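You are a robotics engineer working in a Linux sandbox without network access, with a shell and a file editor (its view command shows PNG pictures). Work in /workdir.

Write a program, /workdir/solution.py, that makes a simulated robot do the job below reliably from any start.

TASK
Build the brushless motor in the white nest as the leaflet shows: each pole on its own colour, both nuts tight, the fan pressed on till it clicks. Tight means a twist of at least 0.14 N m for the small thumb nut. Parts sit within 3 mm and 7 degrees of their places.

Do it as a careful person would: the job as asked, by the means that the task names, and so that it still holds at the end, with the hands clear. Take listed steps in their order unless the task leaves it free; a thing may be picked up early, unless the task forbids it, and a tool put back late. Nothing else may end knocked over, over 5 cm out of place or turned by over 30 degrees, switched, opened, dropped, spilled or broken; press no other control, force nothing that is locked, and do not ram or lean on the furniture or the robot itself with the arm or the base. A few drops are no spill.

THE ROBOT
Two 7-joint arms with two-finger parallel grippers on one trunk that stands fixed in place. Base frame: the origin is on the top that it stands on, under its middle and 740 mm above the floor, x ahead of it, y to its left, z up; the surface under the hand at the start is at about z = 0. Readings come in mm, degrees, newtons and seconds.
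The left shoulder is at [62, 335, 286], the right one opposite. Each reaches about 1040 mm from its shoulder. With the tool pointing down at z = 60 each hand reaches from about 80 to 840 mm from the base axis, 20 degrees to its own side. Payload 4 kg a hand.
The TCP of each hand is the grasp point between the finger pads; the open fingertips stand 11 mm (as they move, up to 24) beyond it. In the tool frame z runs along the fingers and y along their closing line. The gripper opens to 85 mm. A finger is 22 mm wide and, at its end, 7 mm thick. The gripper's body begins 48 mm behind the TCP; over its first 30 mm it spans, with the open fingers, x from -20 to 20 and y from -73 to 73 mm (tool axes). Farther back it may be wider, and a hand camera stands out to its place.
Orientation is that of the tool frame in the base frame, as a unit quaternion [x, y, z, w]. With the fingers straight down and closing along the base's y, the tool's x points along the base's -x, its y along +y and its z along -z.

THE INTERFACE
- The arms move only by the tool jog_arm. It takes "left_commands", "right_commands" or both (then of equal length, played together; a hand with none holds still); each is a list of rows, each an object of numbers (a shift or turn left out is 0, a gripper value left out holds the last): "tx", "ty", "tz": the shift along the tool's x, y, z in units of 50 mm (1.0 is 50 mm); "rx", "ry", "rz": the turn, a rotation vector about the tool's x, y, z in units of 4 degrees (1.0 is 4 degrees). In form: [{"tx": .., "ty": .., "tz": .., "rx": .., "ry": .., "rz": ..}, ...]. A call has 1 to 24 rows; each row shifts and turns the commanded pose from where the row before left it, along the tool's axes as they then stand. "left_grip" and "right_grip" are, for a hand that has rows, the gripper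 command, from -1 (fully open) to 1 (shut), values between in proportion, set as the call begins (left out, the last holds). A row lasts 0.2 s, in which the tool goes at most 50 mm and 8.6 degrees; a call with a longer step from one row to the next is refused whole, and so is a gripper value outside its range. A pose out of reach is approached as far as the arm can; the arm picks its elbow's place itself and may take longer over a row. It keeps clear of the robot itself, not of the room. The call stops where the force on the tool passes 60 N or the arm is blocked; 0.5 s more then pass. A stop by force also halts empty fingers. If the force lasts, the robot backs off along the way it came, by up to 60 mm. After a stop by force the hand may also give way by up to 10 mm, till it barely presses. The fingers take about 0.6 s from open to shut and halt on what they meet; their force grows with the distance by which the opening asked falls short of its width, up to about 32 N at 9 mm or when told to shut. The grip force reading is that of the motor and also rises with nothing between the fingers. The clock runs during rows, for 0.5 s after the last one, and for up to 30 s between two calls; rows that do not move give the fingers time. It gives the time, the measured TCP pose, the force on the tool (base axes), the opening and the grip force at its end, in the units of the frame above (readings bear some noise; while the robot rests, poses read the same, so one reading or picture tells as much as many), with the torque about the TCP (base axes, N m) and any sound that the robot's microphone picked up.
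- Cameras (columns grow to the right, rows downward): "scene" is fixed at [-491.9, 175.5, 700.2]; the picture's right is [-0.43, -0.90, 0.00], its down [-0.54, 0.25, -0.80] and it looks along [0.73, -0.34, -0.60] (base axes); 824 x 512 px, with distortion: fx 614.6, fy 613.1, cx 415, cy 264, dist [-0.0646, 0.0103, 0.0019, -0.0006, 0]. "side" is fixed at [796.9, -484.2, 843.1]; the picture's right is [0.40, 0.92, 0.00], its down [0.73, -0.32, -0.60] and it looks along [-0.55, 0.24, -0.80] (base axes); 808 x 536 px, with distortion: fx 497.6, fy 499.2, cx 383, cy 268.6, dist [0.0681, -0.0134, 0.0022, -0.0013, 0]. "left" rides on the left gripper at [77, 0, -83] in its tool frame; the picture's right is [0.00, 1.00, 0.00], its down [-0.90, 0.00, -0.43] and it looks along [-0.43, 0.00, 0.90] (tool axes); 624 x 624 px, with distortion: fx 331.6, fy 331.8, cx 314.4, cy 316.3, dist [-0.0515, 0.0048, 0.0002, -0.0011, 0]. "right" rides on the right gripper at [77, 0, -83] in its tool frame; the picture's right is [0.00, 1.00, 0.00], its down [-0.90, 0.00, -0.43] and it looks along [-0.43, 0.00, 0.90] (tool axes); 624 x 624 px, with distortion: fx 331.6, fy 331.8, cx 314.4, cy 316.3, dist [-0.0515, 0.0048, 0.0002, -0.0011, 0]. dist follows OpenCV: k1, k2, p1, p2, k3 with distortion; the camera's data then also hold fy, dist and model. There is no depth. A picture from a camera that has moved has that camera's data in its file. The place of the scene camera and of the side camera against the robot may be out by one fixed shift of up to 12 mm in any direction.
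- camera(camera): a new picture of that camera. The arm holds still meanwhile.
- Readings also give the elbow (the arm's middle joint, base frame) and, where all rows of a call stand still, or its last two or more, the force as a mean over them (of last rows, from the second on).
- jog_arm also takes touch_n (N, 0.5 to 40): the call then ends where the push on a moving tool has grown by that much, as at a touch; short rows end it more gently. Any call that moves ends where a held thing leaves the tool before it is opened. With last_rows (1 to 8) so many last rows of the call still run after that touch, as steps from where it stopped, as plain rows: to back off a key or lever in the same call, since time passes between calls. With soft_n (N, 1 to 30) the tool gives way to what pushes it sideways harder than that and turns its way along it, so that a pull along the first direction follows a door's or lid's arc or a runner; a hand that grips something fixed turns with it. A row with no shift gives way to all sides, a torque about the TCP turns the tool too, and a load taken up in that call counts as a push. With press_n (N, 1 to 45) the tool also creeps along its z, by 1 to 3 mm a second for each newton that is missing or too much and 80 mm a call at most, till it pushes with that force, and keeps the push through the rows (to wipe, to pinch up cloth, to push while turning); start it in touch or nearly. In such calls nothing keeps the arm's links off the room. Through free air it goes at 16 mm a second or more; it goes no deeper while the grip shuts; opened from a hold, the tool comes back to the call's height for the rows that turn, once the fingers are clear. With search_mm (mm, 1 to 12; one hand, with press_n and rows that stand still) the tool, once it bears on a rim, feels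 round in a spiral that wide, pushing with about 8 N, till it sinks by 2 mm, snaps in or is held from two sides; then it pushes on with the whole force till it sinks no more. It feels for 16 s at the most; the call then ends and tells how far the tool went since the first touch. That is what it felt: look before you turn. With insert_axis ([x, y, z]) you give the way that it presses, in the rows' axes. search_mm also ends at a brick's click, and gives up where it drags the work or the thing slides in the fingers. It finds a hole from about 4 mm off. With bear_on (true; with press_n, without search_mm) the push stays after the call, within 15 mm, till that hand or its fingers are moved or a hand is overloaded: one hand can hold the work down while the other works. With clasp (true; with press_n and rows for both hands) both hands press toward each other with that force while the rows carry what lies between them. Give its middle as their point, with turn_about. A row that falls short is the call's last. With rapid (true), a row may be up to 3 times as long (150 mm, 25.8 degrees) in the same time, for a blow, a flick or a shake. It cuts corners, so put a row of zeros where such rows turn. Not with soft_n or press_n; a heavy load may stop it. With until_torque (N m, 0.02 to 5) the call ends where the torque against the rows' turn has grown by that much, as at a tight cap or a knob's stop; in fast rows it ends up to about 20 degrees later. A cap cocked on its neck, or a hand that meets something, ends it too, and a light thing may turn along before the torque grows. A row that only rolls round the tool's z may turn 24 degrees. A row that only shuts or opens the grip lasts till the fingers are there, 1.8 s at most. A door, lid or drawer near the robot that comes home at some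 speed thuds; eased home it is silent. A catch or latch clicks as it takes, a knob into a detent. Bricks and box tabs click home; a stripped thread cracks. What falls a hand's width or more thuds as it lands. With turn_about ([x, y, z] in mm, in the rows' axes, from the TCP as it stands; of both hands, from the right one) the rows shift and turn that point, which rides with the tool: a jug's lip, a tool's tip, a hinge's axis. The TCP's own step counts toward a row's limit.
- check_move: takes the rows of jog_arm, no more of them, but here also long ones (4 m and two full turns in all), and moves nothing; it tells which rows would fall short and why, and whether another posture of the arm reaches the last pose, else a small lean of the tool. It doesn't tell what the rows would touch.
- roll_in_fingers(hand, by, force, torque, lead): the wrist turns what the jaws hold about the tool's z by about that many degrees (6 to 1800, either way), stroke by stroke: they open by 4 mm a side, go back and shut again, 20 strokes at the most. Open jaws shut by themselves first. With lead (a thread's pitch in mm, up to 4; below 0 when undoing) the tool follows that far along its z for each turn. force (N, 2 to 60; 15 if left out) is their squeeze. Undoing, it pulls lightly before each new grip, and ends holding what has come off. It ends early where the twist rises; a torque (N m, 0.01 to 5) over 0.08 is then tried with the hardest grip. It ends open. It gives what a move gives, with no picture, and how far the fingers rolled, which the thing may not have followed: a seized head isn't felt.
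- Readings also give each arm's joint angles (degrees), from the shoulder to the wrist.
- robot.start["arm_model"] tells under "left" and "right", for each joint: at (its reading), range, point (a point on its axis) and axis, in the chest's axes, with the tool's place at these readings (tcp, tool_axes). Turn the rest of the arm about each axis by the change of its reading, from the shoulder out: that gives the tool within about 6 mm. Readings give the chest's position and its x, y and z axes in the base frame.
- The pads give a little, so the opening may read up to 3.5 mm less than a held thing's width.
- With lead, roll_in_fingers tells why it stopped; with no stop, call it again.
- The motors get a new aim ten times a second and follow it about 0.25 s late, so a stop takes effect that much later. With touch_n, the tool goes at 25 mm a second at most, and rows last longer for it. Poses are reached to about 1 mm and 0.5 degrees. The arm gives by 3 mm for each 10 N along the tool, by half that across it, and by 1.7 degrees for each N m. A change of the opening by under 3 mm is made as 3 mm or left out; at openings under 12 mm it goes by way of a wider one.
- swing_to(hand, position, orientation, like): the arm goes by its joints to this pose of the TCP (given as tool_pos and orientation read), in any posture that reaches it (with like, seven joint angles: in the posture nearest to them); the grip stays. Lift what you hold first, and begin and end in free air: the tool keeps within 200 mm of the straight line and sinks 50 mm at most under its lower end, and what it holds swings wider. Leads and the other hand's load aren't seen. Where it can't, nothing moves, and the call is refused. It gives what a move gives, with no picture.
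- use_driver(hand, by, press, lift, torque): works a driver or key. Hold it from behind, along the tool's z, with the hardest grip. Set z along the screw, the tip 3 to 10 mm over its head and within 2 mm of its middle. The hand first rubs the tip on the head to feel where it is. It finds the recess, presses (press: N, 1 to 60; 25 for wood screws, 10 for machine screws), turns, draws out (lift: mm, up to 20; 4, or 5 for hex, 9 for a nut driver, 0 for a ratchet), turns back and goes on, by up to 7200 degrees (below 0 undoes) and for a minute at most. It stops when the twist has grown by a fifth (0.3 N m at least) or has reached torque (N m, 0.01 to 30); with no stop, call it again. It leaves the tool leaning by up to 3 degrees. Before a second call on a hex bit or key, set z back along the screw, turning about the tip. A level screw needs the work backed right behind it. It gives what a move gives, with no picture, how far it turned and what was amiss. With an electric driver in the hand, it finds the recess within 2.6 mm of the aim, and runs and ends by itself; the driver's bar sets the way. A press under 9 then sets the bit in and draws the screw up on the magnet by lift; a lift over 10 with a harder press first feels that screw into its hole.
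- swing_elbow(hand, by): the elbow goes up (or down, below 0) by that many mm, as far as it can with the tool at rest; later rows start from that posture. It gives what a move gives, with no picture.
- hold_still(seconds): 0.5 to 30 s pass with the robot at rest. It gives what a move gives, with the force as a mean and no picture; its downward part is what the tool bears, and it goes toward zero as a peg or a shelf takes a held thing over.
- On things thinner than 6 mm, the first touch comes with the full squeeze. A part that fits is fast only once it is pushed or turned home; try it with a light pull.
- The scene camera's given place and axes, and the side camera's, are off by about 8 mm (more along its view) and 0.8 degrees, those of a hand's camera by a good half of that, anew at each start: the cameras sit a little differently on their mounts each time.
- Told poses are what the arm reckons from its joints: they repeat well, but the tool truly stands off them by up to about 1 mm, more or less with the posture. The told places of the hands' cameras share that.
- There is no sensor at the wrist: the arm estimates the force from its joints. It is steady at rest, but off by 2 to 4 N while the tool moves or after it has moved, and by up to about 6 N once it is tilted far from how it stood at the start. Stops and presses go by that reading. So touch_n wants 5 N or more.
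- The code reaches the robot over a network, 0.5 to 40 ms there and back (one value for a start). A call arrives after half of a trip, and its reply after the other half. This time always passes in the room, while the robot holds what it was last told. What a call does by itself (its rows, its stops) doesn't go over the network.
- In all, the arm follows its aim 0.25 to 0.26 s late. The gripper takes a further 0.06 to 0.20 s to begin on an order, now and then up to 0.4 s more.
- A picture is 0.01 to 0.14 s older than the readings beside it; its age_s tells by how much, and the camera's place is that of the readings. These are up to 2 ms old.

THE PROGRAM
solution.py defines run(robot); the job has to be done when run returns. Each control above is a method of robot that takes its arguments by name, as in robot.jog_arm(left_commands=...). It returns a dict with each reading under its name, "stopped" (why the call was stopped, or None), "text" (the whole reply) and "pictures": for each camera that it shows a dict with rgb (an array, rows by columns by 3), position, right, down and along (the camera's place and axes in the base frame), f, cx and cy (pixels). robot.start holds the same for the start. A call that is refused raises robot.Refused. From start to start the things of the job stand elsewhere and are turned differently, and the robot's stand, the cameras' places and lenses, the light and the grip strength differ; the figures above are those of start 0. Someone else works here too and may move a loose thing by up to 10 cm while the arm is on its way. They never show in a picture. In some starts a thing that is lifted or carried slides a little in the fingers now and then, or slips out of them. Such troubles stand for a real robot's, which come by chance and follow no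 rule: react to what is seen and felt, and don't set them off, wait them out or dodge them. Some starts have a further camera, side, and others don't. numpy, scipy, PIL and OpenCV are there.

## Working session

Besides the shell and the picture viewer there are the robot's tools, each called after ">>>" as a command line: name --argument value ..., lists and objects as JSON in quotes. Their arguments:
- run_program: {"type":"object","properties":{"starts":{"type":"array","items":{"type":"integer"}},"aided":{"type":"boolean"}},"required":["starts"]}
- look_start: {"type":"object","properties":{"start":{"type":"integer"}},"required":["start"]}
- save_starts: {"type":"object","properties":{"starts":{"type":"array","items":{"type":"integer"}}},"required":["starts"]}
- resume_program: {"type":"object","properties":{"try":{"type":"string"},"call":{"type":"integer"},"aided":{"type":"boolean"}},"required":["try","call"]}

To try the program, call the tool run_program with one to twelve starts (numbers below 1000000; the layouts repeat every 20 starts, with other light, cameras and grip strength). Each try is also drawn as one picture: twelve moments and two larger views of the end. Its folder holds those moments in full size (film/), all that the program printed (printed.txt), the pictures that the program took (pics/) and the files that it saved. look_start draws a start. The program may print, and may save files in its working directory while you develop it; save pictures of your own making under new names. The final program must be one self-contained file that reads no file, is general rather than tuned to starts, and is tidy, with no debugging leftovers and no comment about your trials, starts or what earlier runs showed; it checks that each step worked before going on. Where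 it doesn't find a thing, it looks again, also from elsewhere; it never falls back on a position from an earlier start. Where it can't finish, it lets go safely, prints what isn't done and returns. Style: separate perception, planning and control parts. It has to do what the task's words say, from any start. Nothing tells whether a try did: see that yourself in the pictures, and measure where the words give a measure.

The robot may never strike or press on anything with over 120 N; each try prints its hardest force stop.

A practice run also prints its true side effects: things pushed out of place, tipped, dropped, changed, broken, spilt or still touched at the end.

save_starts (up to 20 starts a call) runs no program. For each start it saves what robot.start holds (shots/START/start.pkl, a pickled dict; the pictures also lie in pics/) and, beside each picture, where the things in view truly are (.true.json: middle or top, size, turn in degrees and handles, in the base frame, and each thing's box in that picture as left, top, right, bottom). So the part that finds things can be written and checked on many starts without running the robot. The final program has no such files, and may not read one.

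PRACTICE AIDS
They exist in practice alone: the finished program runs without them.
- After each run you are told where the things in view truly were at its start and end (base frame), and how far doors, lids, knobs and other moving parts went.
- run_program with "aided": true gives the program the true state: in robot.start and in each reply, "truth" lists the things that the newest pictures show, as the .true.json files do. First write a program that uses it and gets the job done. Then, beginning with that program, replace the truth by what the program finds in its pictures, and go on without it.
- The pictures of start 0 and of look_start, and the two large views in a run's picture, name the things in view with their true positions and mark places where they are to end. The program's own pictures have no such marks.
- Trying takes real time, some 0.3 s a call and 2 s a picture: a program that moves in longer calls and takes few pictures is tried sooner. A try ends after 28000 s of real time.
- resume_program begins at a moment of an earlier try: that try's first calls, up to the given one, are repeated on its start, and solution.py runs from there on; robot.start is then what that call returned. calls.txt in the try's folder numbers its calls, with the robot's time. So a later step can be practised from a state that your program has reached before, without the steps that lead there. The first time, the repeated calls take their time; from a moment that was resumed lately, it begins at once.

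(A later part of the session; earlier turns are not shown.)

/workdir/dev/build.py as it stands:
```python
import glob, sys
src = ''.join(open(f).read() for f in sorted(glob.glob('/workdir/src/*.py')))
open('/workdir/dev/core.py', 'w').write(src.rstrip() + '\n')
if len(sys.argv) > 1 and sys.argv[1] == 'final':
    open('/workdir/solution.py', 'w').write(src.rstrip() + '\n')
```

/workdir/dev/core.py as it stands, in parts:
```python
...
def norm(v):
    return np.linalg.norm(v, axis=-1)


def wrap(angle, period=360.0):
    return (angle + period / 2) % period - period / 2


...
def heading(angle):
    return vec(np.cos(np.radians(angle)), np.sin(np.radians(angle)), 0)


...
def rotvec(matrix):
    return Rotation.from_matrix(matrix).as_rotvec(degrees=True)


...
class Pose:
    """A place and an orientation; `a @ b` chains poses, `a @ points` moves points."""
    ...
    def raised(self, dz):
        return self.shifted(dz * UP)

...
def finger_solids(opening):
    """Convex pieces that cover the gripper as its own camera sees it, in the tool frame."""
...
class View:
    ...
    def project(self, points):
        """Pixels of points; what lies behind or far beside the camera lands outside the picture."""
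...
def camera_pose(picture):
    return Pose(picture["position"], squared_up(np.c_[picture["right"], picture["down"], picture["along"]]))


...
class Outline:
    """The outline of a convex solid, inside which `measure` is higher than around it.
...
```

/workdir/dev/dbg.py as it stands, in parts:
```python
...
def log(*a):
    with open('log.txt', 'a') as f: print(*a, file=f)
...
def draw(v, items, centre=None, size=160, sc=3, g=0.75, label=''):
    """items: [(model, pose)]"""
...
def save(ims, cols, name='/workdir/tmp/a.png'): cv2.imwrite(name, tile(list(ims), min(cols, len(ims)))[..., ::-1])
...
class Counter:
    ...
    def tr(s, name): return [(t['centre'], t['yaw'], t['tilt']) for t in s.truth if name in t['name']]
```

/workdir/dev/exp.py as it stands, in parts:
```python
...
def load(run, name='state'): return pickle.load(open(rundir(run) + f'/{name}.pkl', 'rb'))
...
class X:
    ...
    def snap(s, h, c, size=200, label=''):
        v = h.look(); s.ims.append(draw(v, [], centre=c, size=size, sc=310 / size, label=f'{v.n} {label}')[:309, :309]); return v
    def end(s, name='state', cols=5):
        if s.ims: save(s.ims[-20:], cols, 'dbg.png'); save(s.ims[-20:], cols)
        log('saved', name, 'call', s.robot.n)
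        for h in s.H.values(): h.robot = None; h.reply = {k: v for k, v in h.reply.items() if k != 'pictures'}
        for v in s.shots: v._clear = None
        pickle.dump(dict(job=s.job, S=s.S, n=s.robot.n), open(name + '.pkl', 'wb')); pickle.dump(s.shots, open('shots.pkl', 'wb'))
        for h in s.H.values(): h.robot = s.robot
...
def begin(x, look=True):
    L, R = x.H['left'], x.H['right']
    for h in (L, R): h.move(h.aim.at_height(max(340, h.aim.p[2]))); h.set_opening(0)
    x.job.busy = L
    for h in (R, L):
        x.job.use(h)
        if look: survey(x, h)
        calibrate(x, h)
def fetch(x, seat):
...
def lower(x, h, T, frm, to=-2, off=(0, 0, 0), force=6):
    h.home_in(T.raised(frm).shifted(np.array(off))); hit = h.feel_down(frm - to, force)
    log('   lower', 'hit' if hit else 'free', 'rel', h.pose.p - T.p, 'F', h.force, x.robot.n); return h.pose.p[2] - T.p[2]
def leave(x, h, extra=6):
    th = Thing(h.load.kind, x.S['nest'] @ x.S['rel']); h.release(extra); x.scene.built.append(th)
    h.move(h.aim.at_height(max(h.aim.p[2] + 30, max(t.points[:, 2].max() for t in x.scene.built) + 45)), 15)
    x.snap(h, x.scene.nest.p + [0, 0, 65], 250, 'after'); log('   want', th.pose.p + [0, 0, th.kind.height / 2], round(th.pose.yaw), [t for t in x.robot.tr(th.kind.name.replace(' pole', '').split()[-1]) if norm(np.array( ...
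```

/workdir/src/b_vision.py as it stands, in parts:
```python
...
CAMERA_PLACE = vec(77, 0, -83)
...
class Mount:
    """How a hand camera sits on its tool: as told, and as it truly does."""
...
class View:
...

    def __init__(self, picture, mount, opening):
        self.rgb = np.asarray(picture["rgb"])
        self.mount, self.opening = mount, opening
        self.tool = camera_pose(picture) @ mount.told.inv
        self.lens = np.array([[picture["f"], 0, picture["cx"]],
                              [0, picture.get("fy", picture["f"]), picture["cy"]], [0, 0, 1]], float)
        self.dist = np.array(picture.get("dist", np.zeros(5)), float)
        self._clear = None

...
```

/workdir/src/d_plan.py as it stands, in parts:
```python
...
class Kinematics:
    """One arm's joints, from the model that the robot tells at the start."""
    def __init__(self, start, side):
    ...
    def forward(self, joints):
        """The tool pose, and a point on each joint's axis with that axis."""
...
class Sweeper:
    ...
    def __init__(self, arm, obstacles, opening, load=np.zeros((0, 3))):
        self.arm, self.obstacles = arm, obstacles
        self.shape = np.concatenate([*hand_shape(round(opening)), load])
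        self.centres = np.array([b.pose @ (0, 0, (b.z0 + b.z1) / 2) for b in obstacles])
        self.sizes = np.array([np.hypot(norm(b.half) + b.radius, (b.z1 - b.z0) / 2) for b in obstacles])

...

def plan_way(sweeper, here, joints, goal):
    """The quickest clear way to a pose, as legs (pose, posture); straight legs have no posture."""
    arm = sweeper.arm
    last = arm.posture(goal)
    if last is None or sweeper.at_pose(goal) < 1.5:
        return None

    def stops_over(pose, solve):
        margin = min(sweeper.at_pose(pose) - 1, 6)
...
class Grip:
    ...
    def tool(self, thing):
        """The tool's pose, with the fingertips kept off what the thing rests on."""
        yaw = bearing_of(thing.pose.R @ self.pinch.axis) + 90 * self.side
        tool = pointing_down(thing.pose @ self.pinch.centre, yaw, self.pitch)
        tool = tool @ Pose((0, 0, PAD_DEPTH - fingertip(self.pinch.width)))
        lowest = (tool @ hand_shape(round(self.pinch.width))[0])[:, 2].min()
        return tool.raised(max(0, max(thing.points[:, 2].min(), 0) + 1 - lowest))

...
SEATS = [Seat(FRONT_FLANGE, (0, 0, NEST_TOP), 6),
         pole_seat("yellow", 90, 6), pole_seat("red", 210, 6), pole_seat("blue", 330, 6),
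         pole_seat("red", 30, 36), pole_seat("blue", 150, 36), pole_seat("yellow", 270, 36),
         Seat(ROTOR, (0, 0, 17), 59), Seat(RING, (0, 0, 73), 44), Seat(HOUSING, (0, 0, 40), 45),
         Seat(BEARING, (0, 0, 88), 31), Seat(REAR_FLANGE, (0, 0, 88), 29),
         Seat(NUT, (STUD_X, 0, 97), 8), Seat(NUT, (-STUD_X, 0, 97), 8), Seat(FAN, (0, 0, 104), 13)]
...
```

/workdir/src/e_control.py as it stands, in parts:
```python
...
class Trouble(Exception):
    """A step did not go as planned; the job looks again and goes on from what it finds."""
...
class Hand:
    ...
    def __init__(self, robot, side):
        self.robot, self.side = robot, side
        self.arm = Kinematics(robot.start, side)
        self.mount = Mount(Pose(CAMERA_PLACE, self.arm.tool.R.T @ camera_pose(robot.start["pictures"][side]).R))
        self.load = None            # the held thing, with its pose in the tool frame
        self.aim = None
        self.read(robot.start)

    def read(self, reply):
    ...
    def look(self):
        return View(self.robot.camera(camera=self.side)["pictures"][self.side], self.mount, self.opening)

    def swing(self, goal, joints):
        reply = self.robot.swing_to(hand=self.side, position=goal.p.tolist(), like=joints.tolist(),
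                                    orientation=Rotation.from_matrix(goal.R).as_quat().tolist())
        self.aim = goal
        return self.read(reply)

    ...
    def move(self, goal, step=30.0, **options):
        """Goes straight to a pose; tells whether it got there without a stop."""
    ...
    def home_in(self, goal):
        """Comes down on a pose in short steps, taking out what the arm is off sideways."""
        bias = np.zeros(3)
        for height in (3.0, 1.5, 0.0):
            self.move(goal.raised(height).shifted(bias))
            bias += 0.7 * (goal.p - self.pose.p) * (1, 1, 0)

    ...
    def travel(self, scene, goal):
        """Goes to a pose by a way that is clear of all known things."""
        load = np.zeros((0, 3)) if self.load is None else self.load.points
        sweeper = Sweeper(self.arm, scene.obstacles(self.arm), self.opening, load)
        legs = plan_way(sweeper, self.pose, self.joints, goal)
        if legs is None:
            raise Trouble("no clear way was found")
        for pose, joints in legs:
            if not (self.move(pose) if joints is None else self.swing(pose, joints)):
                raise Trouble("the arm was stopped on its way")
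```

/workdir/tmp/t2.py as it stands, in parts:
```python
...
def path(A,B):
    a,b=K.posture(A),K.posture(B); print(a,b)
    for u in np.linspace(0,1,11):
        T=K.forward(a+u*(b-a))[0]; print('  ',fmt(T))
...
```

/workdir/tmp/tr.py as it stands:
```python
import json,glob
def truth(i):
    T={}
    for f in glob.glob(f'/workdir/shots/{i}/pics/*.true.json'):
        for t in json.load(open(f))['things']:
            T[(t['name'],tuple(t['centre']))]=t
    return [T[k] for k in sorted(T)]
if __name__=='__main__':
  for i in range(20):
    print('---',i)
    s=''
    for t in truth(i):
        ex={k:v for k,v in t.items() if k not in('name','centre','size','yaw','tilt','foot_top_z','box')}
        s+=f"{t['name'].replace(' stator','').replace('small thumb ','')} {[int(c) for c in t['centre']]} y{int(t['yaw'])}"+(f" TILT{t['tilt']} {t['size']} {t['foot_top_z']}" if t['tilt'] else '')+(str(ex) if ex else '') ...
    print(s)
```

```bash
cd /workdir; cat > tmp/t6.py <<'EOF'
import sys; sys.path.insert(0,'/workdir/dev')
from exp import *
for i in (0,1,2,6,14):
    s=pickle.load(open(f'shots/{i}/start.pkl','rb'))
    for side in('left','right'):
        T=Pose(s[side+'_tool_pos'],Rotation.from_quat(s[side+'_orientation']).as_matrix()); K=Kinematics(s,side)
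        c=camera_pose(s['pictures'][side]); print(i,side,(T.inv@c).p,(K.tool.inv@c).p,rotvec(K.tool.R.T@T.R),s['pictures'][side]['f'])
S=pickle.load(open(f'runs/020_start46/shots.pkl','rb'))
for v in S:
    if v.n in (35,42,57,64): print(v.n,v.tool.p,v.tool.tilt)
ims=[]
for v in S:
    if v.n in (42,64,150):
        im=draw(v,[([Outline(s,DARK) for s in finger_solids(v.opening)[1:]],v.tool)],centre=v.tool@[0,0,15],size=250,sc=2)
        for s in finger_solids(v.opening)[1::3]:
            u=np.round(v.project(v.tool@[0,0,15])-125).astype(int); px=499-(v.project(v.tool@s)-u)*2
            cv2.polylines(im,[cv2.convexHull(px.astype(np.int32))],True,(255,0,255),1)
        ims.append(im)
save(ims,3)
EOF
python3 tmp/t6.py; awk '$1==34||$1==41||$1==56||$1==63' runs/020_start46/moves.txt | cut -c1-120
```

```text
0 left [ 77.1    0.19 -82.  ] [ 77.05   0.05 -82.15] [ 0.05  0.04 -0.01] 331.6
0 right [ 77.43   0.2  -82.76] [ 77.56  -0.03 -82.82] [-0.03 -0.02 -0.01] 331.6
1 left [ 76.9   0.  -82.5] [ 76.88   0.08 -82.52] [-0.01  0.01 -0.01] 331.6
1 right [ 77.23  -0.11 -82.85] [ 77.13  -0.08 -82.86] [ 0.04  0.01 -0.02] 331.6
2 left [ 76.9    0.05 -82.4 ] [ 76.89   0.09 -82.52] [-0.02  0.01  0.06] 331.6
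2 right [ 77.1   0.9 -83.1] [ 77.22   0.75 -83.02] [ 0.02  0.02 -0.04] 331.6
6 left [ 76.87   0.1  -82.41] [ 76.94   0.18 -82.44] [ 0.02 -0.05  0.03] 331.6
6 right [ 77.63  -0.4  -83.06] [ 77.78  -0.33 -83.21] [-0.01 -0.03 -0.02] 331.6
14 left [ 76.93   0.   -82.09] [ 76.93   0.2  -82.2 ] [-0.03  0.08  0.05] 331.6
14 right [ 76.43   0.3  -82.85] [ 76.55   0.43 -83.01] [ 0.03 -0.03 -0.05] 331.6
35 [293.54 222.93 121.26] 179.8270438678122
42 [292.33 223.24  18.97] 179.91062321798458
57 [ 505.93 -276.04   93.18] 179.49327706973344
64 [ 504.15 -276.21   49.63] 179.4852024610497
34 jog_arm right  at [294.5 220.9 122.5] F [ 0.  -0.1 -0.6] w 72.2 t 88.8  
41 jog_arm right {'right_grip': 1.0} at [293.5 221.3  20.4] F [0.  0.7 0.7] w 55.9 t 97.7  
56 swing_to right  at [ 504.9 -276.9   94.5] F [-0.2  0.4  0.5] w 28.1 t 114.9  
63 jog_arm right {'right_grip': 1.0} at [ 503.1 -277.3   50.7] F [-0.1  0.   1.5] w 11.8 t 120.9  
```

View /workdir/tmp/a.png

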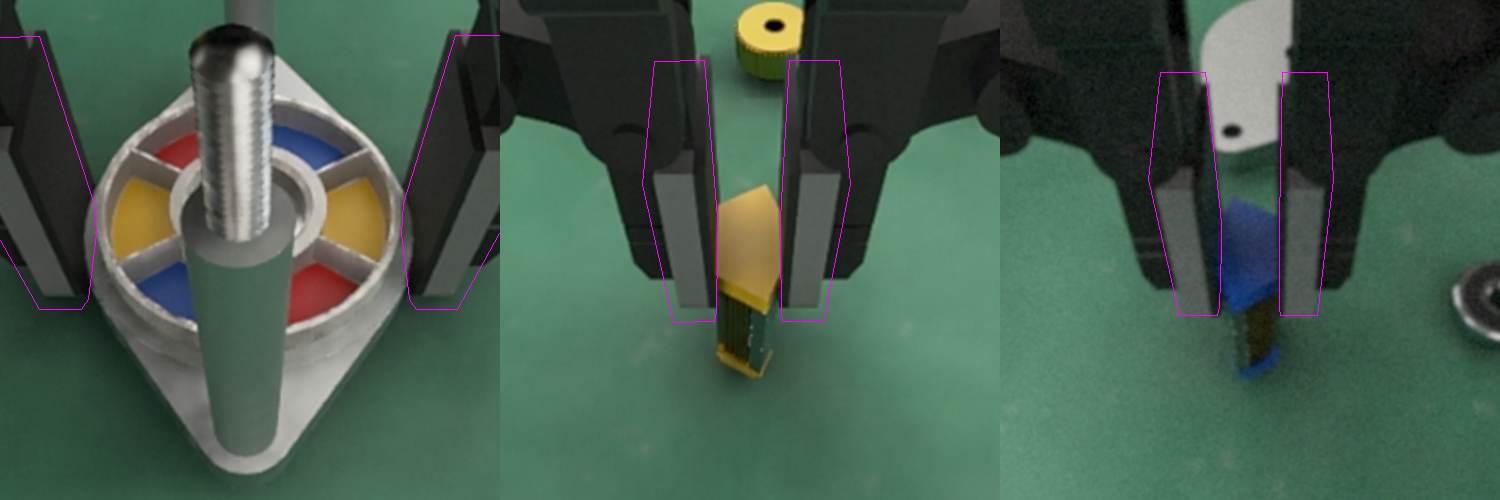

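```bash
cd /workdir; cat > tmp/t6.py <<'EOF'
import sys; sys.path.insert(0,'/workdir/dev')
from exp import *
for run in ('020_start46',):
  S=pickle.load(open(f'runs/{run}/shots.pkl','rb'))
  M={int(l.split()[0]):l for l in open(f'runs/{run}/moves.txt')}
  for v in S[:34]:
    l=M[v.n-1]; p=np.array(re.search(r' at \[(.*?)\]',l).group(1).split(),float)
    print(v.n,l.split()[1:3],(v.tool.p-p)@v.tool.R,round(wrap(v.tool.yaw)),v.opening)
EOF
python3 tmp/t6.py
```

```text
7 ['swing_to', 'right'] [ 1.81 -0.51  1.36] -122 0.0
9 ['swing_to', 'right'] [1.61 0.43 1.19] 163 0.0
11 ['swing_to', 'right'] [ 1.89 -0.6   1.31] -122 0.0
13 ['swing_to', 'right'] [ 1.7  -0.83  1.34] -122 0.0
15 ['swing_to', 'right'] [ 1.75 -0.45  1.09] -122 0.0
17 ['swing_to', 'right'] [ 2.76 -0.68  1.46] -47 0.0
20 ['swing_to', 'left'] [-0.28  0.18  0.4 ] 131 0.0
22 ['swing_to', 'left'] [-0.02  0.21  0.6 ] 56 0.0
24 ['swing_to', 'left'] [-0.19  0.21  0.4 ] 131 0.0
26 ['swing_to', 'left'] [-0.55  0.03  0.45] 131 0.0
28 ['swing_to', 'left'] [-0.51  0.11  0.05] 131 0.0
30 ['swing_to', 'left'] [-0.63 -0.25  0.26] -155 0.0
35 ['jog_arm', 'right'] [ 2.11 -0.77  1.24] -85 72.2
42 ['jog_arm', 'right'] [ 2.03 -0.99  1.43] -85 55.9
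46 ['jog_arm', 'right'] [ 1.89 -0.92  1.39] -89 55.9
53 ['jog_arm', 'right'] [ 1.95 -0.9   1.14] -89 69.9
57 ['swing_to', 'right'] [ 1.33 -0.19  1.31] -149 28.1
64 ['jog_arm', 'right'] [ 1.47 -0.39  1.06] -149 11.8
67 ['swing_to', 'right'] [ 2.47 -1.02  1.28] -90 11.8
74 ['jog_arm', 'right'] [ 1.92 -0.67  1.33] -90 17.8
78 ['swing_to', 'right'] [ 1.87 -0.18  1.27] -146 27.8
85 ['jog_arm', 'right'] [ 1.44 -0.46  0.98] -146 11.8
88 ['swing_to', 'right'] [ 1.51 -0.37  0.85] -150 11.8
95 ['jog_arm', 'right'] [ 1.42 -0.19  1.11] -150 17.8
99 ['jog_arm', 'right'] [ 2.13 -0.43  1.32] -82 27.8
106 ['jog_arm', 'right'] [ 2.17 -0.98  1.39] -82 11.8
110 ['swing_to', 'right'] [1.74 0.71 1.04] 150 11.8
117 ['jog_arm', 'right'] [1.79 0.25 1.06] 150 17.8
121 ['jog_arm', 'right'] [ 2.85 -0.72  1.52] -28 27.8
128 ['jog_arm', 'right'] [ 2.86 -0.64  1.27] -29 11.8
132 ['swing_to', 'right'] [ 1.65 -0.31  1.29] -150 11.8
139 ['jog_arm', 'right'] [ 1.81 -0.43  0.95] -150 17.8
143 ['swing_to', 'left'] [ 0.07 -0.07  0.19] 90 28.1
150 ['jog_arm', 'left'] [-0.31  0.22  0.81] 90 11.8
```

```bash
cd /workdir; python3 - <<'EOF'
s=open('src/b_vision.py').read()
s=s.replace('''    def __init__(self, picture, mount, opening):
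        self.rgb = np.asarray(picture["rgb"])
        self.mount, self.opening = mount, opening
        self.tool = camera_pose(picture) @ mount.told.inv
''','''    def __init__(self, picture, mount, tool, opening):
        self.rgb = np.asarray(picture["rgb"])
        self.mount, self.tool, self.opening = mount, tool, opening
        self.told = camera_pose(picture)  # DEV
''')
open('src/b_vision.py','w').write(s)
s=open('src/e_control.py').read()
s=s.replace('''        self.mount = Mount(Pose(CAMERA_PLACE, self.arm.tool.R.T @ camera_pose(robot.start["pictures"][side]).R))
''','''        self.mount = Mount(self.arm.tool.inv @ camera_pose(robot.start["pictures"][side]))
''').replace("self.mount, self.opening)","self.mount, self.pose, self.opening)")
s=s.replace("bias += 0.7 *","bias += 0.4 *")
s=s.replace('''        for pose, joints in legs:
            if not (self.move(pose) if joints is None else self.swing(pose, joints)):
                raise Trouble("the arm was stopped on its way")
''','''        for pose, joints in legs:
            if joints is None:
                arrived = self.move(pose)
            else:
                arrived = all(self.swing(*leg) for leg in split_swing(self.arm, self.joints, pose, joints))
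            if not arrived:
                raise Trouble("the arm was stopped on its way")
''')
open('src/e_control.py','w').write(s)
s=open('src/d_plan.py').read()
s=s.replace('''def plan_way(''','''def split_swing(arm, start, goal, end):
    """Cuts a swing into legs so nearly straight that the robot takes them by the joints alone."""
    for count in itertools.count(1):
        postures = np.linspace(start, end, 2 * count + 1)
        poses = [arm.forward(joints)[0] for joints in postures]
        places = np.array([pose.p for pose in poses])
        bulges = places[1::2] - (places[:-2:2] + places[2::2]) / 2
        if norm(bulges).max() < 120 and bulges[:, 2].min() > -25:
            return [*zip(poses[2:-1:2], postures[2:-1:2]), (goal, end)]


def plan_way(''')
open('src/d_plan.py','w').write(s)
EOF
python3 dev/build.py
cat > solution.py <<'EOF'
import sys
sys.path.insert(0, '/workdir/dev')
from exp import *
def run(robot):
    x = X(robot); x.show = False
    begin(x, False); x.end('s0')
    for k, seat in enumerate(SEATS[:7]):
        h, T = fetch(x, seat); x.end(f'h{k}')
        if seat.entry > 20:
            out = 1.5 * heading(x.S['nest'].yaw + seat.pose.yaw)
            z = lower(x, h, T, 39, 16, out)
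            if z < 18: lower(x, h, T, 13)
        else: lower(x, h, T, seat.entry + 3)
        leave(x, h, 14 if k == 0 else 6); x.end(f's{k + 1}')
    x.show = True
    h, T = fetch(x, SEATS[7]); x.end('h7')
EOF
```

```text
(no output)
```

>>> run_program --starts '[26,46]' --aided true

```text
start 26: the program ran to its end; ended at 321 s after 217 calls; force stops 0; side effects: bl rotor is still touched; picture: runs/022_start26/film.png
truly, at the start (base frame, mm): front flange middle [295.0, 221.0, 36.0], turned -85.0 degrees; red stator pole middle [398.0, -255.0, 18.0], turned -56.0 degrees; yellow stator pole middle [400.0, -12.0, 18.0], turned 109.0 degrees; blue stator pole middle [270.0, -23.0, 18.0], turned -172.0 degrees; red stator pole middle [309.0, -72.0, 22.0], turned -118.0 degrees; yellow stator pole middle [505.0, -277.0, 18.0], turned 121.0 degrees; blue stator pole middle [175.0, -141.0, 18.0], turned 180.0 degrees; magnet rotor middle [395.0, 175.0, 56.0], turned -90.0 degrees; connection ring middle [167.0, 91.0, 6.0], turned -87.0 degrees; stator housing middle [415.0, 267.0, 24.0], turned 111.0 degrees; rear bearing middle [233.0, -133.0, 4.0], turned -115.0 degrees; rear flange middle [188.0, -51.0, 5.0], turned 59.0 degrees; small thumb nut middle [428.0, -315.0, 7.0], turned 25.0 degrees; small thumb nut middle [289.0, -275.0, 7.0], turned 132.0 degrees; cooling fan middle [383.0, 402.0, 8.0], turned 87.0 degrees; leaflet middle [648.0, 58.0, 133.0], turned -82.0 degrees
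truly, at the end (base frame, mm): front flange middle [300.0, 50.0, 68.0], turned -90.0 degrees; red stator pole middle [310.0, 34.0, 58.0], turned -59.0 degrees; yellow stator pole middle [319.0, 51.0, 58.0], turned 1.0 degrees; blue stator pole middle [310.0, 67.0, 58.0], turned 60.0 degrees; red stator pole middle [291.0, 66.0, 58.0], turned 119.0 degrees; yellow stator pole middle [281.0, 50.0, 58.0], turned -180.0 degrees; blue stator pole middle [290.0, 31.0, 58.0], turned -120.0 degrees; magnet rotor middle [300.0, 49.0, 170.0], turned -87.0 degrees; connection ring middle [167.0, 91.0, 6.0], turned -87.0 degrees; stator housing middle [415.0, 267.0, 24.0], turned 111.0 degrees; rear bearing middle [233.0, -133.0, 4.0], turned -115.0 degrees; rear flange middle [188.0, -51.0, 5.0], turned 59.0 degrees; small thumb nut middle [428.0, -315.0, 7.0], turned 25.0 degrees; small thumb nut middle [289.0, -275.0, 7.0], turned 132.0 degrees; cooling fan middle [383.0, 402.0, 8.0], turned 87.0 degrees; leaflet middle [648.0, 58.0, 133.0], turned -82.0 degrees

start 46: the program ran to its end; ended at 321 s after 217 calls; force stops 0; side effects: bl rotor is still touched; picture: runs/022_start46/film.png
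truly, at the start (base frame, mm): front flange middle [295.0, 221.0, 36.0], turned -85.0 degrees; red stator pole middle [398.0, -255.0, 18.0], turned -56.0 degrees; yellow stator pole middle [400.0, -12.0, 18.0], turned 109.0 degrees; blue stator pole middle [270.0, -23.0, 18.0], turned -172.0 degrees; red stator pole middle [309.0, -72.0, 22.0], turned -118.0 degrees; yellow stator pole middle [505.0, -277.0, 18.0], turned 121.0 degrees; blue stator pole middle [175.0, -141.0, 18.0], turned 180.0 degrees; magnet rotor middle [395.0, 175.0, 56.0], turned -90.0 degrees; connection ring middle [167.0, 91.0, 6.0], turned -87.0 degrees; stator housing middle [415.0, 267.0, 24.0], turned 111.0 degrees; rear bearing middle [233.0, -133.0, 4.0], turned -115.0 degrees; rear flange middle [188.0, -51.0, 5.0], turned 59.0 degrees; small thumb nut middle [429.0, -314.0, 7.0], turned 25.0 degrees; small thumb nut middle [289.0, -275.0, 7.0], turned 132.0 degrees; cooling fan middle [383.0, 402.0, 8.0], turned 87.0 degrees; leaflet middle [648.0, 59.0, 133.0], turned -82.0 degrees
truly, at the end (base frame, mm): front flange middle [300.0, 50.0, 68.0], turned -90.0 degrees; red stator pole middle [309.0, 33.0, 58.0], turned -60.0 degrees; yellow stator pole middle [318.0, 50.0, 58.0], turned 1.0 degrees; blue stator pole middle [309.0, 66.0, 58.0], turned 60.0 degrees; red stator pole middle [291.0, 65.0, 58.0], turned 120.0 degrees; yellow stator pole middle [282.0, 49.0, 58.0], turned 180.0 degrees; blue stator pole middle [290.0, 34.0, 58.0], turned -120.0 degrees; magnet rotor middle [300.0, 49.0, 170.0], turned -88.0 degrees; connection ring middle [167.0, 91.0, 6.0], turned -87.0 degrees; stator housing middle [415.0, 267.0, 24.0], turned 111.0 degrees; rear bearing middle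 [233.0, -133.0, 4.0], turned -115.0 degrees; rear flange middle [188.0, -51.0, 5.0], turned 59.0 degrees; small thumb nut middle [429.0, -314.0, 7.0], turned 25.0 degrees; small thumb nut middle [289.0, -275.0, 7.0], turned 132.0 degrees; cooling fan middle [383.0, 402.0, 8.0], turned 87.0 degrees; leaflet middle [648.0, 59.0, 133.0], turned -82.0 degrees
```

```bash
cd /workdir; for d in runs/022*; do cut -c1-170 $d/log.txt | grep -v "saved [sh][0-6]\|width"; done
```

```text
right [299.93  50.04   0.  ] yaw 90.1 tilt 0.00 0.9991796554552912 [-2.87  1.95  6.24] [-0.14  0.13 -0.25] t 39.6
left [300.07  49.29   0.  ] yaw 89.9 tilt 0.00 1.0 [-2.11  0.64 -0.62] [-0.75 -0.2  -0.17] t 73.5
--- front flange right 20.3 [295. 221.   0.] call 33
   lower hit rel [0.36 0.26 0.14] F [-0.8  0.5 -0.2] 56
   want [299.92  49.71  68.08] -90 [([300.0, 50.0, 68.0], -90.0, 0)]
--- yellow pole right 4.1 [ 505. -277.    0.] call 59
   lower hit rel [-0.61  0.56  0.48] F [0.4 1.4 0.6] 78
   want [281.2   49.62  57.86] -180 [([281.0, 50.0, 58.0], 180.0, 0)]
--- red pole right 3.8 [ 398. -255.    0.] call 81
   lower free rel [-0.43 -0.02  0.  ] F [ 0.2 -0.2  2.8] 99
   want [308.89  33.29  57.92] -60 [([308.0, 33.0, 58.0], -60.0, 0)]
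--- blue pole right 16.4 [270. -23.   0.] call 102
   lower free rel [0.05 0.51 0.32] F [-1.   0.   1.7] 121
   want [309.3   66.48  57.9 ] 60 [([310.0, 67.0, 58.0], 60.0, 0)]
--- red pole right 9.2 [309. -72.   4.] call 124
   lower free rel [-0.9   0.94 16.68] F [ 1.2  1.1 -2. ] 143
   lower hit rel [ 0.3   0.14 10.48] F [ 2.2  1.  -1.2] 147
   want [290.33  66.11  57.97] -240 [([309.0, 34.0, 58.0], -60.0, 0), ([291.0, 66.0, 58.0], 119.0, 0)]
--- blue pole left 13.6 [ 175. -141.    0.] call 150
   lower free rel [-1.05 -1.09 16.46] F [-0.8  0.   0.8] 172
   lower hit rel [ 0.25  0.01 10.66] F [-1.  -0.5 -0.1] 176
   want [290.39  32.94  57.96] -120 [([310.0, 67.0, 58.0], 60.0, 0), ([291.0, 35.0, 58.0], -118.0, 0)]
--- yellow pole left 5.8 [400. -12.   0.] call 179
   lower free rel [ 1.24  0.12 16.54] F [-0.9  0.2  0. ] 197
   lower hit rel [ 0.14 -0.48 10.14] F [0.  0.2 2.1] 201
   want [319.07  49.81  57.94] 0 [([319.0, 51.0, 58.0], 1.0, 0), ([281.0, 50.0, 58.0], -180.0, 0)]
saved s7 call 204
--- rotor left 2.7 [395. 175.   6.] call 204
   fit 207 rotor: moved(tool) [ 0.34 -0.04  0.03] dyaw -3.6 score 0.91 len 135 at [395.21 174.73   5.97]
   fit 214 rotor: moved(tool) [-0.14 -0.04 -0.92] dyaw -0.1 score 0.89 len 134 at [395.16 174.86   6.89]
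   fit 217 rotor: moved(tool) [-0.04  0.   -0.85] dyaw -0.0 score 0.87 len 135 at [299.86  48.43 121.01]
   fit 217 model: moved(tool) [-0.27  0.3   0.04] dyaw 0.3 score 0.86 len 98 at [299.67  49.37  -0.03]
saved h7 call 217
right [299.9   49.97   0.  ] yaw 90.0 tilt 0.00 1.0 [-11.37  -1.05   3.41] [-0.05 -0.27  0.07] t 38.9
left [300.04  50.06   0.  ] yaw 89.9 tilt 0.00 0.9921465968586387 [-0.46 -4.53 -2.6 ] [-0.06 -0.32  0.03] t 73.0
--- front flange right 20.2 [295. 221.   0.] call 33
   lower hit rel [0.26 0.51 6.44] F [1.3 0.1 1.4] 56
   want [299.56  49.9   68.19] -90 [([300.0, 50.0, 68.0], -90.0, 0)]
--- yellow pole right 4.1 [ 505. -277.    0.] call 59
   lower free rel [0.6  0.13 0.12] F [-0.6 -0.7  5.8] 78
   want [281.18  49.76  57.87] -180 [([282.0, 50.0, 58.0], 179.0, 0)]
--- red pole right 3.8 [ 398. -255.    0.] call 81
   lower hit rel [0.03 0.24 0.04] F [ 0.8 -0.9  0.8] 99
   want [309.42  33.16  57.89] -60 [([310.0, 33.0, 58.0], -60.0, 0)]
--- blue pole right 16.0 [270. -23.   0.] call 102
   lower free rel [-0.32  0.03  0.16] F [-1.2 -1.1  4. ] 121
   want [309.15  66.58  57.89] 60 [([309.0, 66.0, 58.0], 60.0, 0)]
--- red pole right 9.3 [309. -72.   4.] call 124
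   lower free rel [-0.45  0.74 16.94] F [0.3 0.  1.4] 143
   lower hit rel [0.25 0.84 9.74] F [0.2 0.1 0.9] 147
   want [290.22  66.22  57.91] -240 [([310.0, 33.0, 58.0], -60.0, 0), ([290.0, 66.0, 58.0], 120.0, 0)]
--- blue pole left 13.5 [ 175. -141.    0.] call 150
   lower free rel [-0.98 -0.83 16.29] F [-1.1 -0.5 -1.4] 172
   lower hit rel [ 0.22  0.27 10.69] F [-1.4 -0.6  0.9] 176
   want [290.24  33.8   57.94] -120 [([309.0, 66.0, 58.0], 60.0, 0), ([290.0, 34.0, 58.0], -120.0, 0)]
--- yellow pole left 5.8 [400. -12.   0.] call 179
   lower free rel [ 1.29 -0.39 16.83] F [ 0.4  0.  -1. ] 197
   lower hit rel [ 0.09 -0.09 10.73] F [-1.5 -0.1 -1.1] 201
   want [318.74  50.42  57.95] 0 [([318.0, 50.0, 58.0], 1.0, 0), ([282.0, 49.0, 58.0], 180.0, 0)]
saved s7 call 204
--- rotor left 2.7 [395. 175.   6.] call 204
   fit 207 rotor: moved(tool) [-1.04 -0.05  0.06] dyaw -2.1 score 0.83 len 134 at [394.79 176.02   5.93]
   fit 214 rotor: moved(tool) [-0.02  0.02 -0.2 ] dyaw 0.1 score 0.94 len 132 at [394.78 176.04   6.13]
   fit 217 rotor: moved(tool) [ 0.01  0.06 -0.42] dyaw -0.1 score 0.86 len 130 at [300.15  50.21 120.56]
   fit 217 model: moved(tool) [-0.18 -0.42  0.03] dyaw 0.1 score 1.00 len 88 at [300.4   50.34  -0.03]
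saved h7 call 217
```

```bash
cd /workdir; cat > tmp/t6.py <<'EOF'
import sys; sys.path.insert(0,'/workdir/dev')
from exp import *
ims=[]
for run in ('022_start26','022_start46'):
  S=pickle.load(open(f'runs/{run}/shots.pkl','rb'))
  for v in S:
    if v.n in (179,204,217): ims.append(draw(v,[],centre=[300,50,70],size=170,sc=2.4,label=str(v.n)))
save(ims,3)
EOF
python3 tmp/t6.py; awk '$1>=197 && $1<=204' runs/022_start26/moves.txt | cut -c1-130
```

```text
197 jog_arm left {'touch_n': 6} at [320.3  50.1 106.7] F [-0.9  0.2  0. ] w 11.9 t 299.9  
198 jog_arm left  at [319.4  50.6 106.6] F [-0.8  0.1  0.5] w 11.9 t 300.6  
199 jog_arm left  at [318.8  49.7 105.6] F [ 0.1 -0.1 -0.2] w 11.9 t 301.3  
200 jog_arm left  at [318.8  49.6 103.9] F [-0.5  0.3 -0.4] w 11.9 t 302.0  
201 jog_arm left {'touch_n': 6} at [319.2  49.5 100.3] F [0.  0.2 2.1] w 11.9 t 303.5 stopped in row 5 (left hand): the force on t
202 jog_arm left {'left_grip': 0.5788235294117647} at [319.1  49.6 100.2] F [-0.5 -1.1  1.1] w 17.7 t 304.4  
203 jog_arm left  at [318.9  50.2 149.6] F [ 0.8  0.4 -0.5] w 17.7 t 305.7  
```

View /workdir/tmp/a.png

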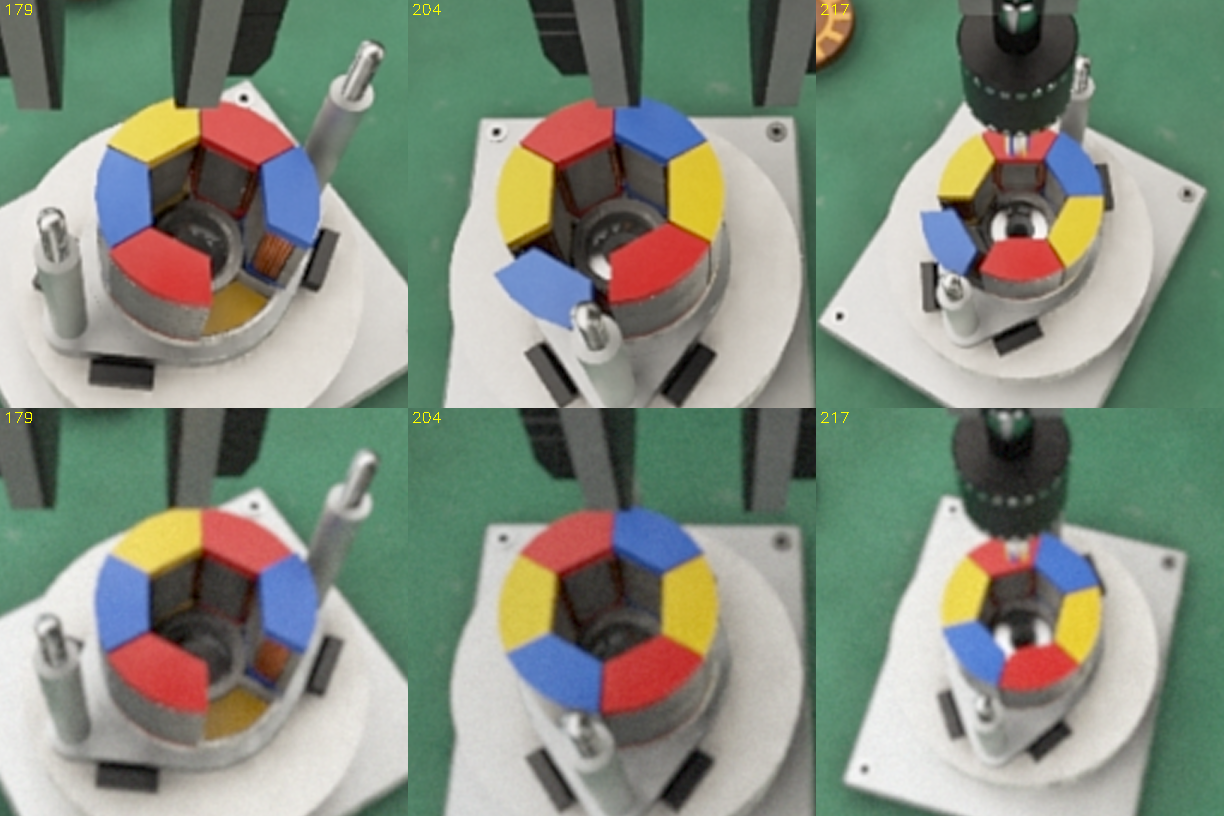

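```bash
cd /workdir; cat > solution.py <<'EOF'
import sys
sys.path.insert(0, '/workdir/dev')
from exp import *
def run(robot):
    x = X(robot, '022_start46', 'h7'); h = x.job.busy
    T = x.S['nest'] @ x.S['rel'] @ h.load.pose.inv
    for k, seat in list(enumerate(SEATS))[7:12]:
        if k > 7: h, T = fetch(x, seat); x.end(f'h{k}')
        z = lower(x, h, T, seat.entry + 4, -8, force=8)
        x.snap(h, x.scene.nest.p + [0, 0, 85], 250, 'in')
        if z > 6: x.end(); return
        x.S['rel'] = x.S['rel'].raised(z)
        leave(x, h, 8); x.end(f's{k + 1}')
EOF
```

```text
(no output)
```

>>> resume_program --try "022_start46" --call 217 --aided true

```text
start 46: the program ran to its end; ended at 442 s after 78 calls; force stops 0; side effects: bl bearing is still touched; picture: runs/023_start46/film.png
truly, at the start (base frame, mm): front flange middle [295.0, 221.0, 36.0], turned -85.0 degrees; red stator pole middle [398.0, -255.0, 18.0], turned -56.0 degrees; yellow stator pole middle [400.0, -12.0, 18.0], turned 109.0 degrees; blue stator pole middle [270.0, -23.0, 18.0], turned -172.0 degrees; red stator pole middle [309.0, -72.0, 22.0], turned -118.0 degrees; yellow stator pole middle [505.0, -277.0, 18.0], turned 121.0 degrees; blue stator pole middle [175.0, -141.0, 18.0], turned 180.0 degrees; magnet rotor middle [395.0, 175.0, 56.0], turned -90.0 degrees; connection ring middle [167.0, 91.0, 6.0], turned -87.0 degrees; stator housing middle [415.0, 267.0, 24.0], turned 111.0 degrees; rear bearing middle [233.0, -133.0, 4.0], turned -115.0 degrees; rear flange middle [188.0, -51.0, 5.0], turned 59.0 degrees; small thumb nut middle [429.0, -314.0, 7.0], turned 25.0 degrees; small thumb nut middle [289.0, -275.0, 7.0], turned 132.0 degrees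; cooling fan middle [383.0, 402.0, 8.0], turned 87.0 degrees; leaflet middle [648.0, 59.0, 133.0], turned -82.0 degrees
truly, at the end (base frame, mm): front flange middle [300.0, 50.0, 68.0], turned -90.0 degrees; red stator pole middle [310.0, 33.0, 58.0], turned -60.0 degrees; yellow stator pole middle [319.0, 49.0, 58.0], turned 1.0 degrees; blue stator pole middle [309.0, 66.0, 58.0], turned 60.0 degrees; red stator pole middle [291.0, 65.0, 58.0], turned 120.0 degrees; yellow stator pole middle [282.0, 49.0, 58.0], turned -180.0 degrees; blue stator pole middle [291.0, 34.0, 58.0], turned -121.0 degrees; magnet rotor middle [300.0, 50.0, 64.0], turned -88.0 degrees; connection ring middle [300.0, 50.0, 78.0], turned -89.0 degrees; stator housing middle [301.0, 50.0, 64.0], turned 165.0 degrees; rear bearing middle [300.0, 50.0, 116.0], turned -115.0 degrees; rear flange middle [188.0, -51.0, 5.0], turned 59.0 degrees; small thumb nut middle [429.0, -314.0, 7.0], turned 25.0 degrees; small thumb nut middle [289.0, -275.0, 7.0], turned 132.0 degrees; cooling fan middle [383.0, 402.0, 8.0], turned 87.0 degrees; leaflet middle [648.0, 59.0, 133.0], turned -82.0 degrees
```

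```bash
cd /workdir; for d in runs/023*; do cut -c1-170 $d/log.txt; done
```

```text
   lower hit rel [-0.28 -0.02 -3.04] F [-1.6  0.6  1.1] 221
   want [300.4   50.34  63.93] -90 [([300.0, 49.0, 64.0], -88.0, 0)]
saved s8 call 225
--- connection ring right 18.9 [167.  91.   0.] call 225
   fit 232 connection ring: moved(tool) [-0.89 -0.68  0.23] dyaw -1.0 score 0.93 len 420 at [166.37  90.07  -0.23]
   fit 239 connection ring: moved(tool) [-0.03 -0.28 -0.41] dyaw 0.3 score 0.90 len 429 at [166.04  90.03   0.18]
   width 47.7 held [ 0.18 -0.01 25.23]
   fit 243 connection ring: moved(tool) [-0.27 -0.29 -0.02] dyaw 0.5 score 0.67 len 429 at [300.04  49.74 129.19]
   fit 243 model: moved(tool) [-0.42 -0.01  0.05] dyaw -0.0 score 0.90 len 146 at [300.03  49.65  -0.05]
saved h8 call 243
   lower hit rel [ 0.09  0.02 -0.77] F [ 0.7 -1.1  1.8] 247
   want [300.03  49.65  77.92] -90 [([300.0, 50.0, 78.0], -89.0, 0)]
saved s9 call 251
--- housing right 5.3 [415. 267.   0.] call 251
   fit 254 housing: moved(tool) [-0.26 -0.3   0.01] dyaw -0.3 score 0.96 len 418 at [414.61 267.09  -0.01]
   fit 261 housing: moved(tool) [ 0.37 -0.19 -0.34] dyaw 0.2 score 0.88 len 434 at [414.66 267.65   0.33]
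   width 55.9 held [-0.58 -0.18 49.31]
   fit 264 housing: moved(tool) [ 0.29 -0.22 -0.24] dyaw 0.5 score 0.97 len 434 at [299.89  50.18 129.23]
   fit 264 model: moved(tool) [-0.59  0.17  0.04] dyaw 0.0 score 0.99 len 129 at [300.21  49.47  -0.04]
saved h9 call 264
   lower hit rel [ 0.06 -0.32  0.03] F [ 0.7 -1.2  1.5] 268
   want [300.21  49.47  63.99] -195 [([301.0, 50.0, 64.0], 165.0, 0)]
saved s10 call 272
--- bearing left 21.7 [ 233. -133.    0.] call 272
   fit 279 bearing: moved(tool) [-0.61 -0.21  0.08] dyaw 9.5 score 0.95 len 178 at [ 232.54 -132.56   -0.08]
   fit 286 bearing: moved(tool) [-1.66  0.19  2.05] dyaw -0.1 score 1.00 len 201 at [ 230.94 -132.12   -2.13]
   width 21.5 held [ 0.3   0.   25.18]
   fit 290 bearing: moved(tool) [-1.65  0.19  2.05] dyaw -0.1 score 1.00 len 201 at [297.65  50.44 126.58]
   fit 290 model: moved(tool) [-0.46 -0.05  0.06] dyaw 0.1 score 0.99 len 135 at [299.61  50.23  -0.06]
saved h10 call 290
   lower hit rel [ 0.28 -0.51 24.78] F [-1.3  0.  -0.4] 294
saved state call 295
```

View /workdir/tmp/a.png

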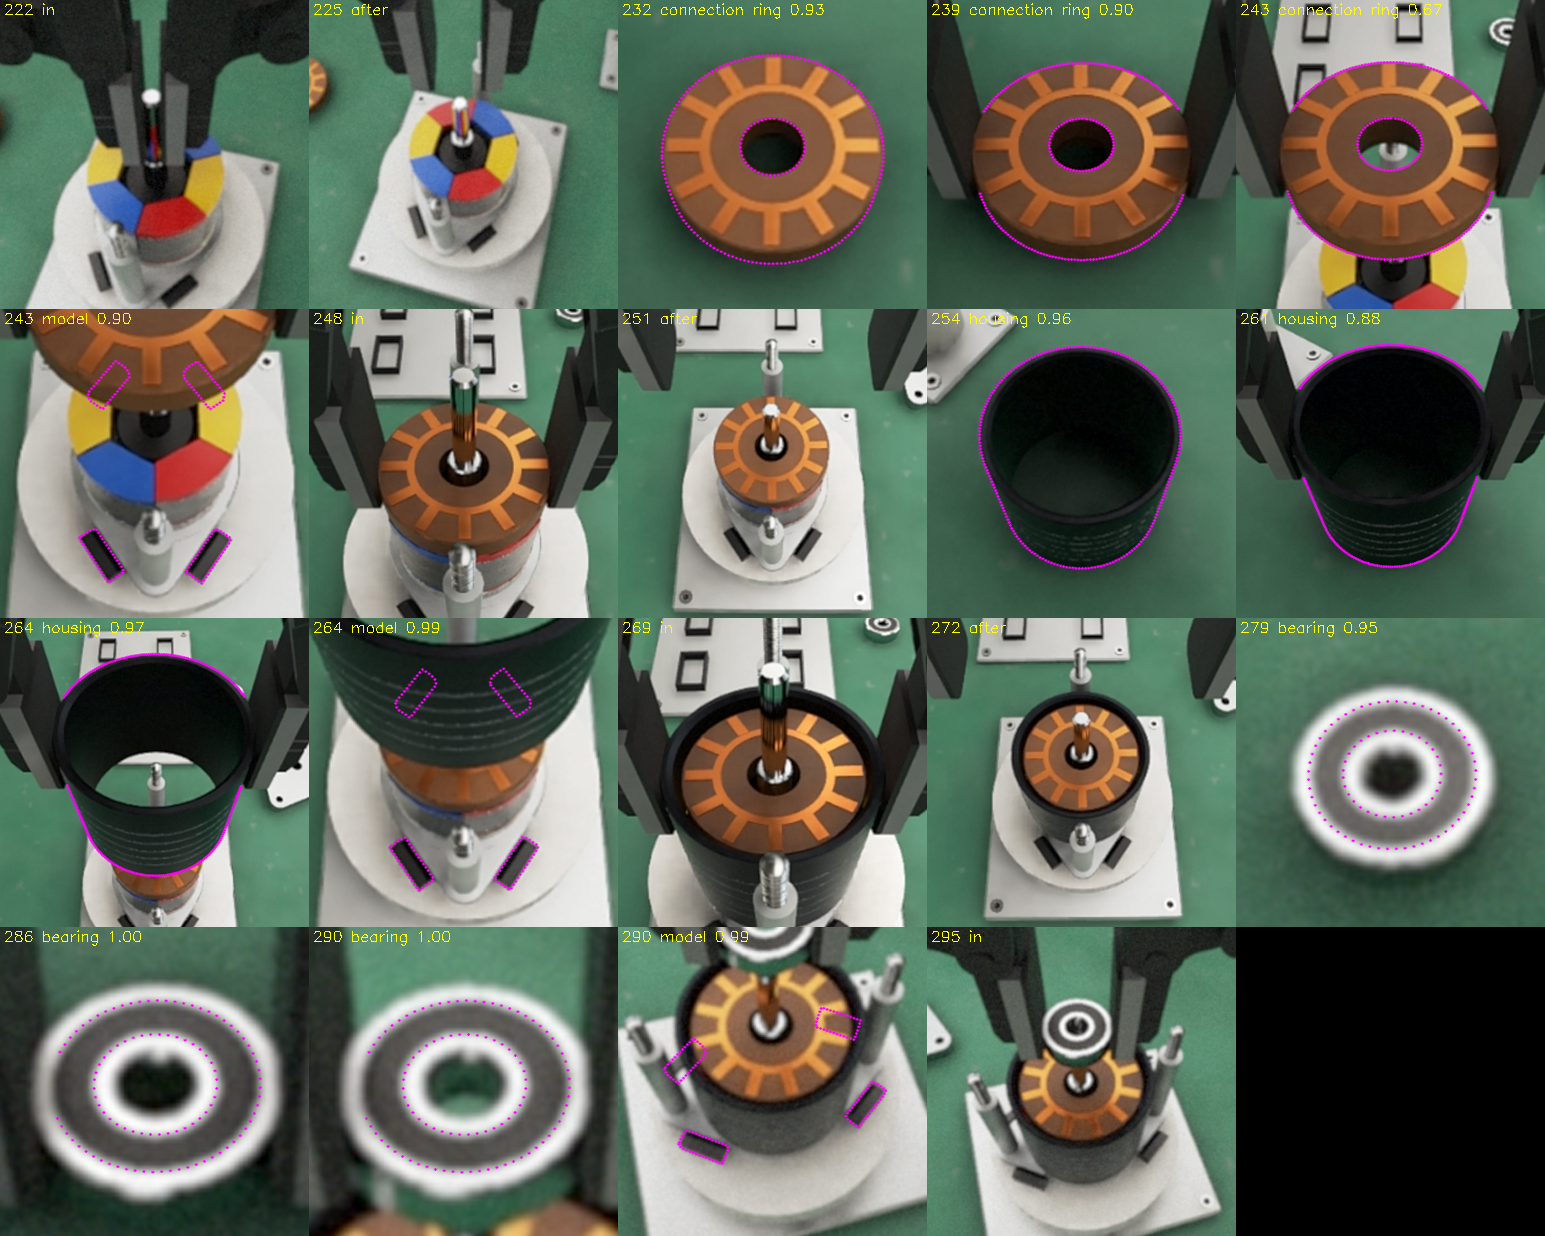

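```bash
cd /workdir; cat > solution.py <<'EOF'
import sys
sys.path.insert(0, '/workdir/dev')
from exp import *
def run(robot):
    x = X(robot, '023_start46', 'state'); h = x.job.busy; x.robot.verbose = True
    T = x.S['nest'] @ x.S['rel'] @ h.load.pose.inv
    h.jog([{}] * 3); log(h.reply['text'])
    h.jog([{}] * 3, press_n=15, search_mm=3); log(h.reply['text'][:500]); log(h.pose.p - T.p, list(h.reply))
    x.snap(h, x.scene.nest.p + [0, 0, 85], 250, 'in'); log(x.robot.tr('bearing'), x.robot.tr('rotor'))
    x.end()
EOF
```

```text
(no output)
```

>>> resume_program --try "023_start46" --call 295 --aided true

```text
start 46: the program ran to its end; ended at 452 s after 3 calls; force stops 0; side effects: bl bearing is still touched; picture: runs/024_start46/film.png
truly, at the start (base frame, mm): front flange middle [295.0, 221.0, 36.0], turned -85.0 degrees; red stator pole middle [398.0, -255.0, 18.0], turned -56.0 degrees; yellow stator pole middle [400.0, -12.0, 18.0], turned 109.0 degrees; blue stator pole middle [270.0, -23.0, 18.0], turned -172.0 degrees; red stator pole middle [309.0, -72.0, 22.0], turned -118.0 degrees; yellow stator pole middle [505.0, -277.0, 18.0], turned 121.0 degrees; blue stator pole middle [175.0, -141.0, 18.0], turned 180.0 degrees; magnet rotor middle [395.0, 175.0, 56.0], turned -90.0 degrees; connection ring middle [167.0, 91.0, 6.0], turned -87.0 degrees; stator housing middle [415.0, 267.0, 24.0], turned 111.0 degrees; rear bearing middle [233.0, -133.0, 4.0], turned -115.0 degrees; rear flange middle [188.0, -51.0, 5.0], turned 59.0 degrees; small thumb nut middle [429.0, -314.0, 7.0], turned 25.0 degrees; small thumb nut middle [289.0, -275.0, 7.0], turned 132.0 degrees; cooling fan middle [383.0, 402.0, 8.0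], turned 87.0 degrees; leaflet middle [648.0, 59.0, 133.0], turned -82.0 degrees
truly, at the end (base frame, mm): front flange middle [300.0, 50.0, 68.0], turned -91.0 degrees; red stator pole middle [310.0, 34.0, 58.0], turned -60.0 degrees; yellow stator pole middle [318.0, 50.0, 58.0], turned 1.0 degrees; blue stator pole middle [310.0, 70.0, 59.0], turned 60.0 degrees; red stator pole middle [291.0, 66.0, 58.0], turned 123.0 degrees; yellow stator pole middle [281.0, 50.0, 58.0], turned 179.0 degrees; blue stator pole middle [291.0, 34.0, 58.0], turned -121.0 degrees; magnet rotor middle [300.0, 50.0, 64.0], turned -87.0 degrees; connection ring middle [190.0, 90.0, 6.0], turned -73.0 degrees; stator housing middle [301.0, 92.0, 78.0], turned -171.0 degrees; rear bearing middle [299.0, 51.0, 112.0], turned -116.0 degrees; rear flange middle [188.0, -51.0, 5.0], turned 59.0 degrees; small thumb nut middle [429.0, -314.0, 7.0], turned 25.0 degrees; small thumb nut middle [289.0, -275.0, 7.0], turned 132.0 degrees; cooling fan middle [383.0, 402.0, 8.0], turned 87.0 degrees; leaflet middle [648.0, 59.0, 133.0], turned -82.0 degrees
```

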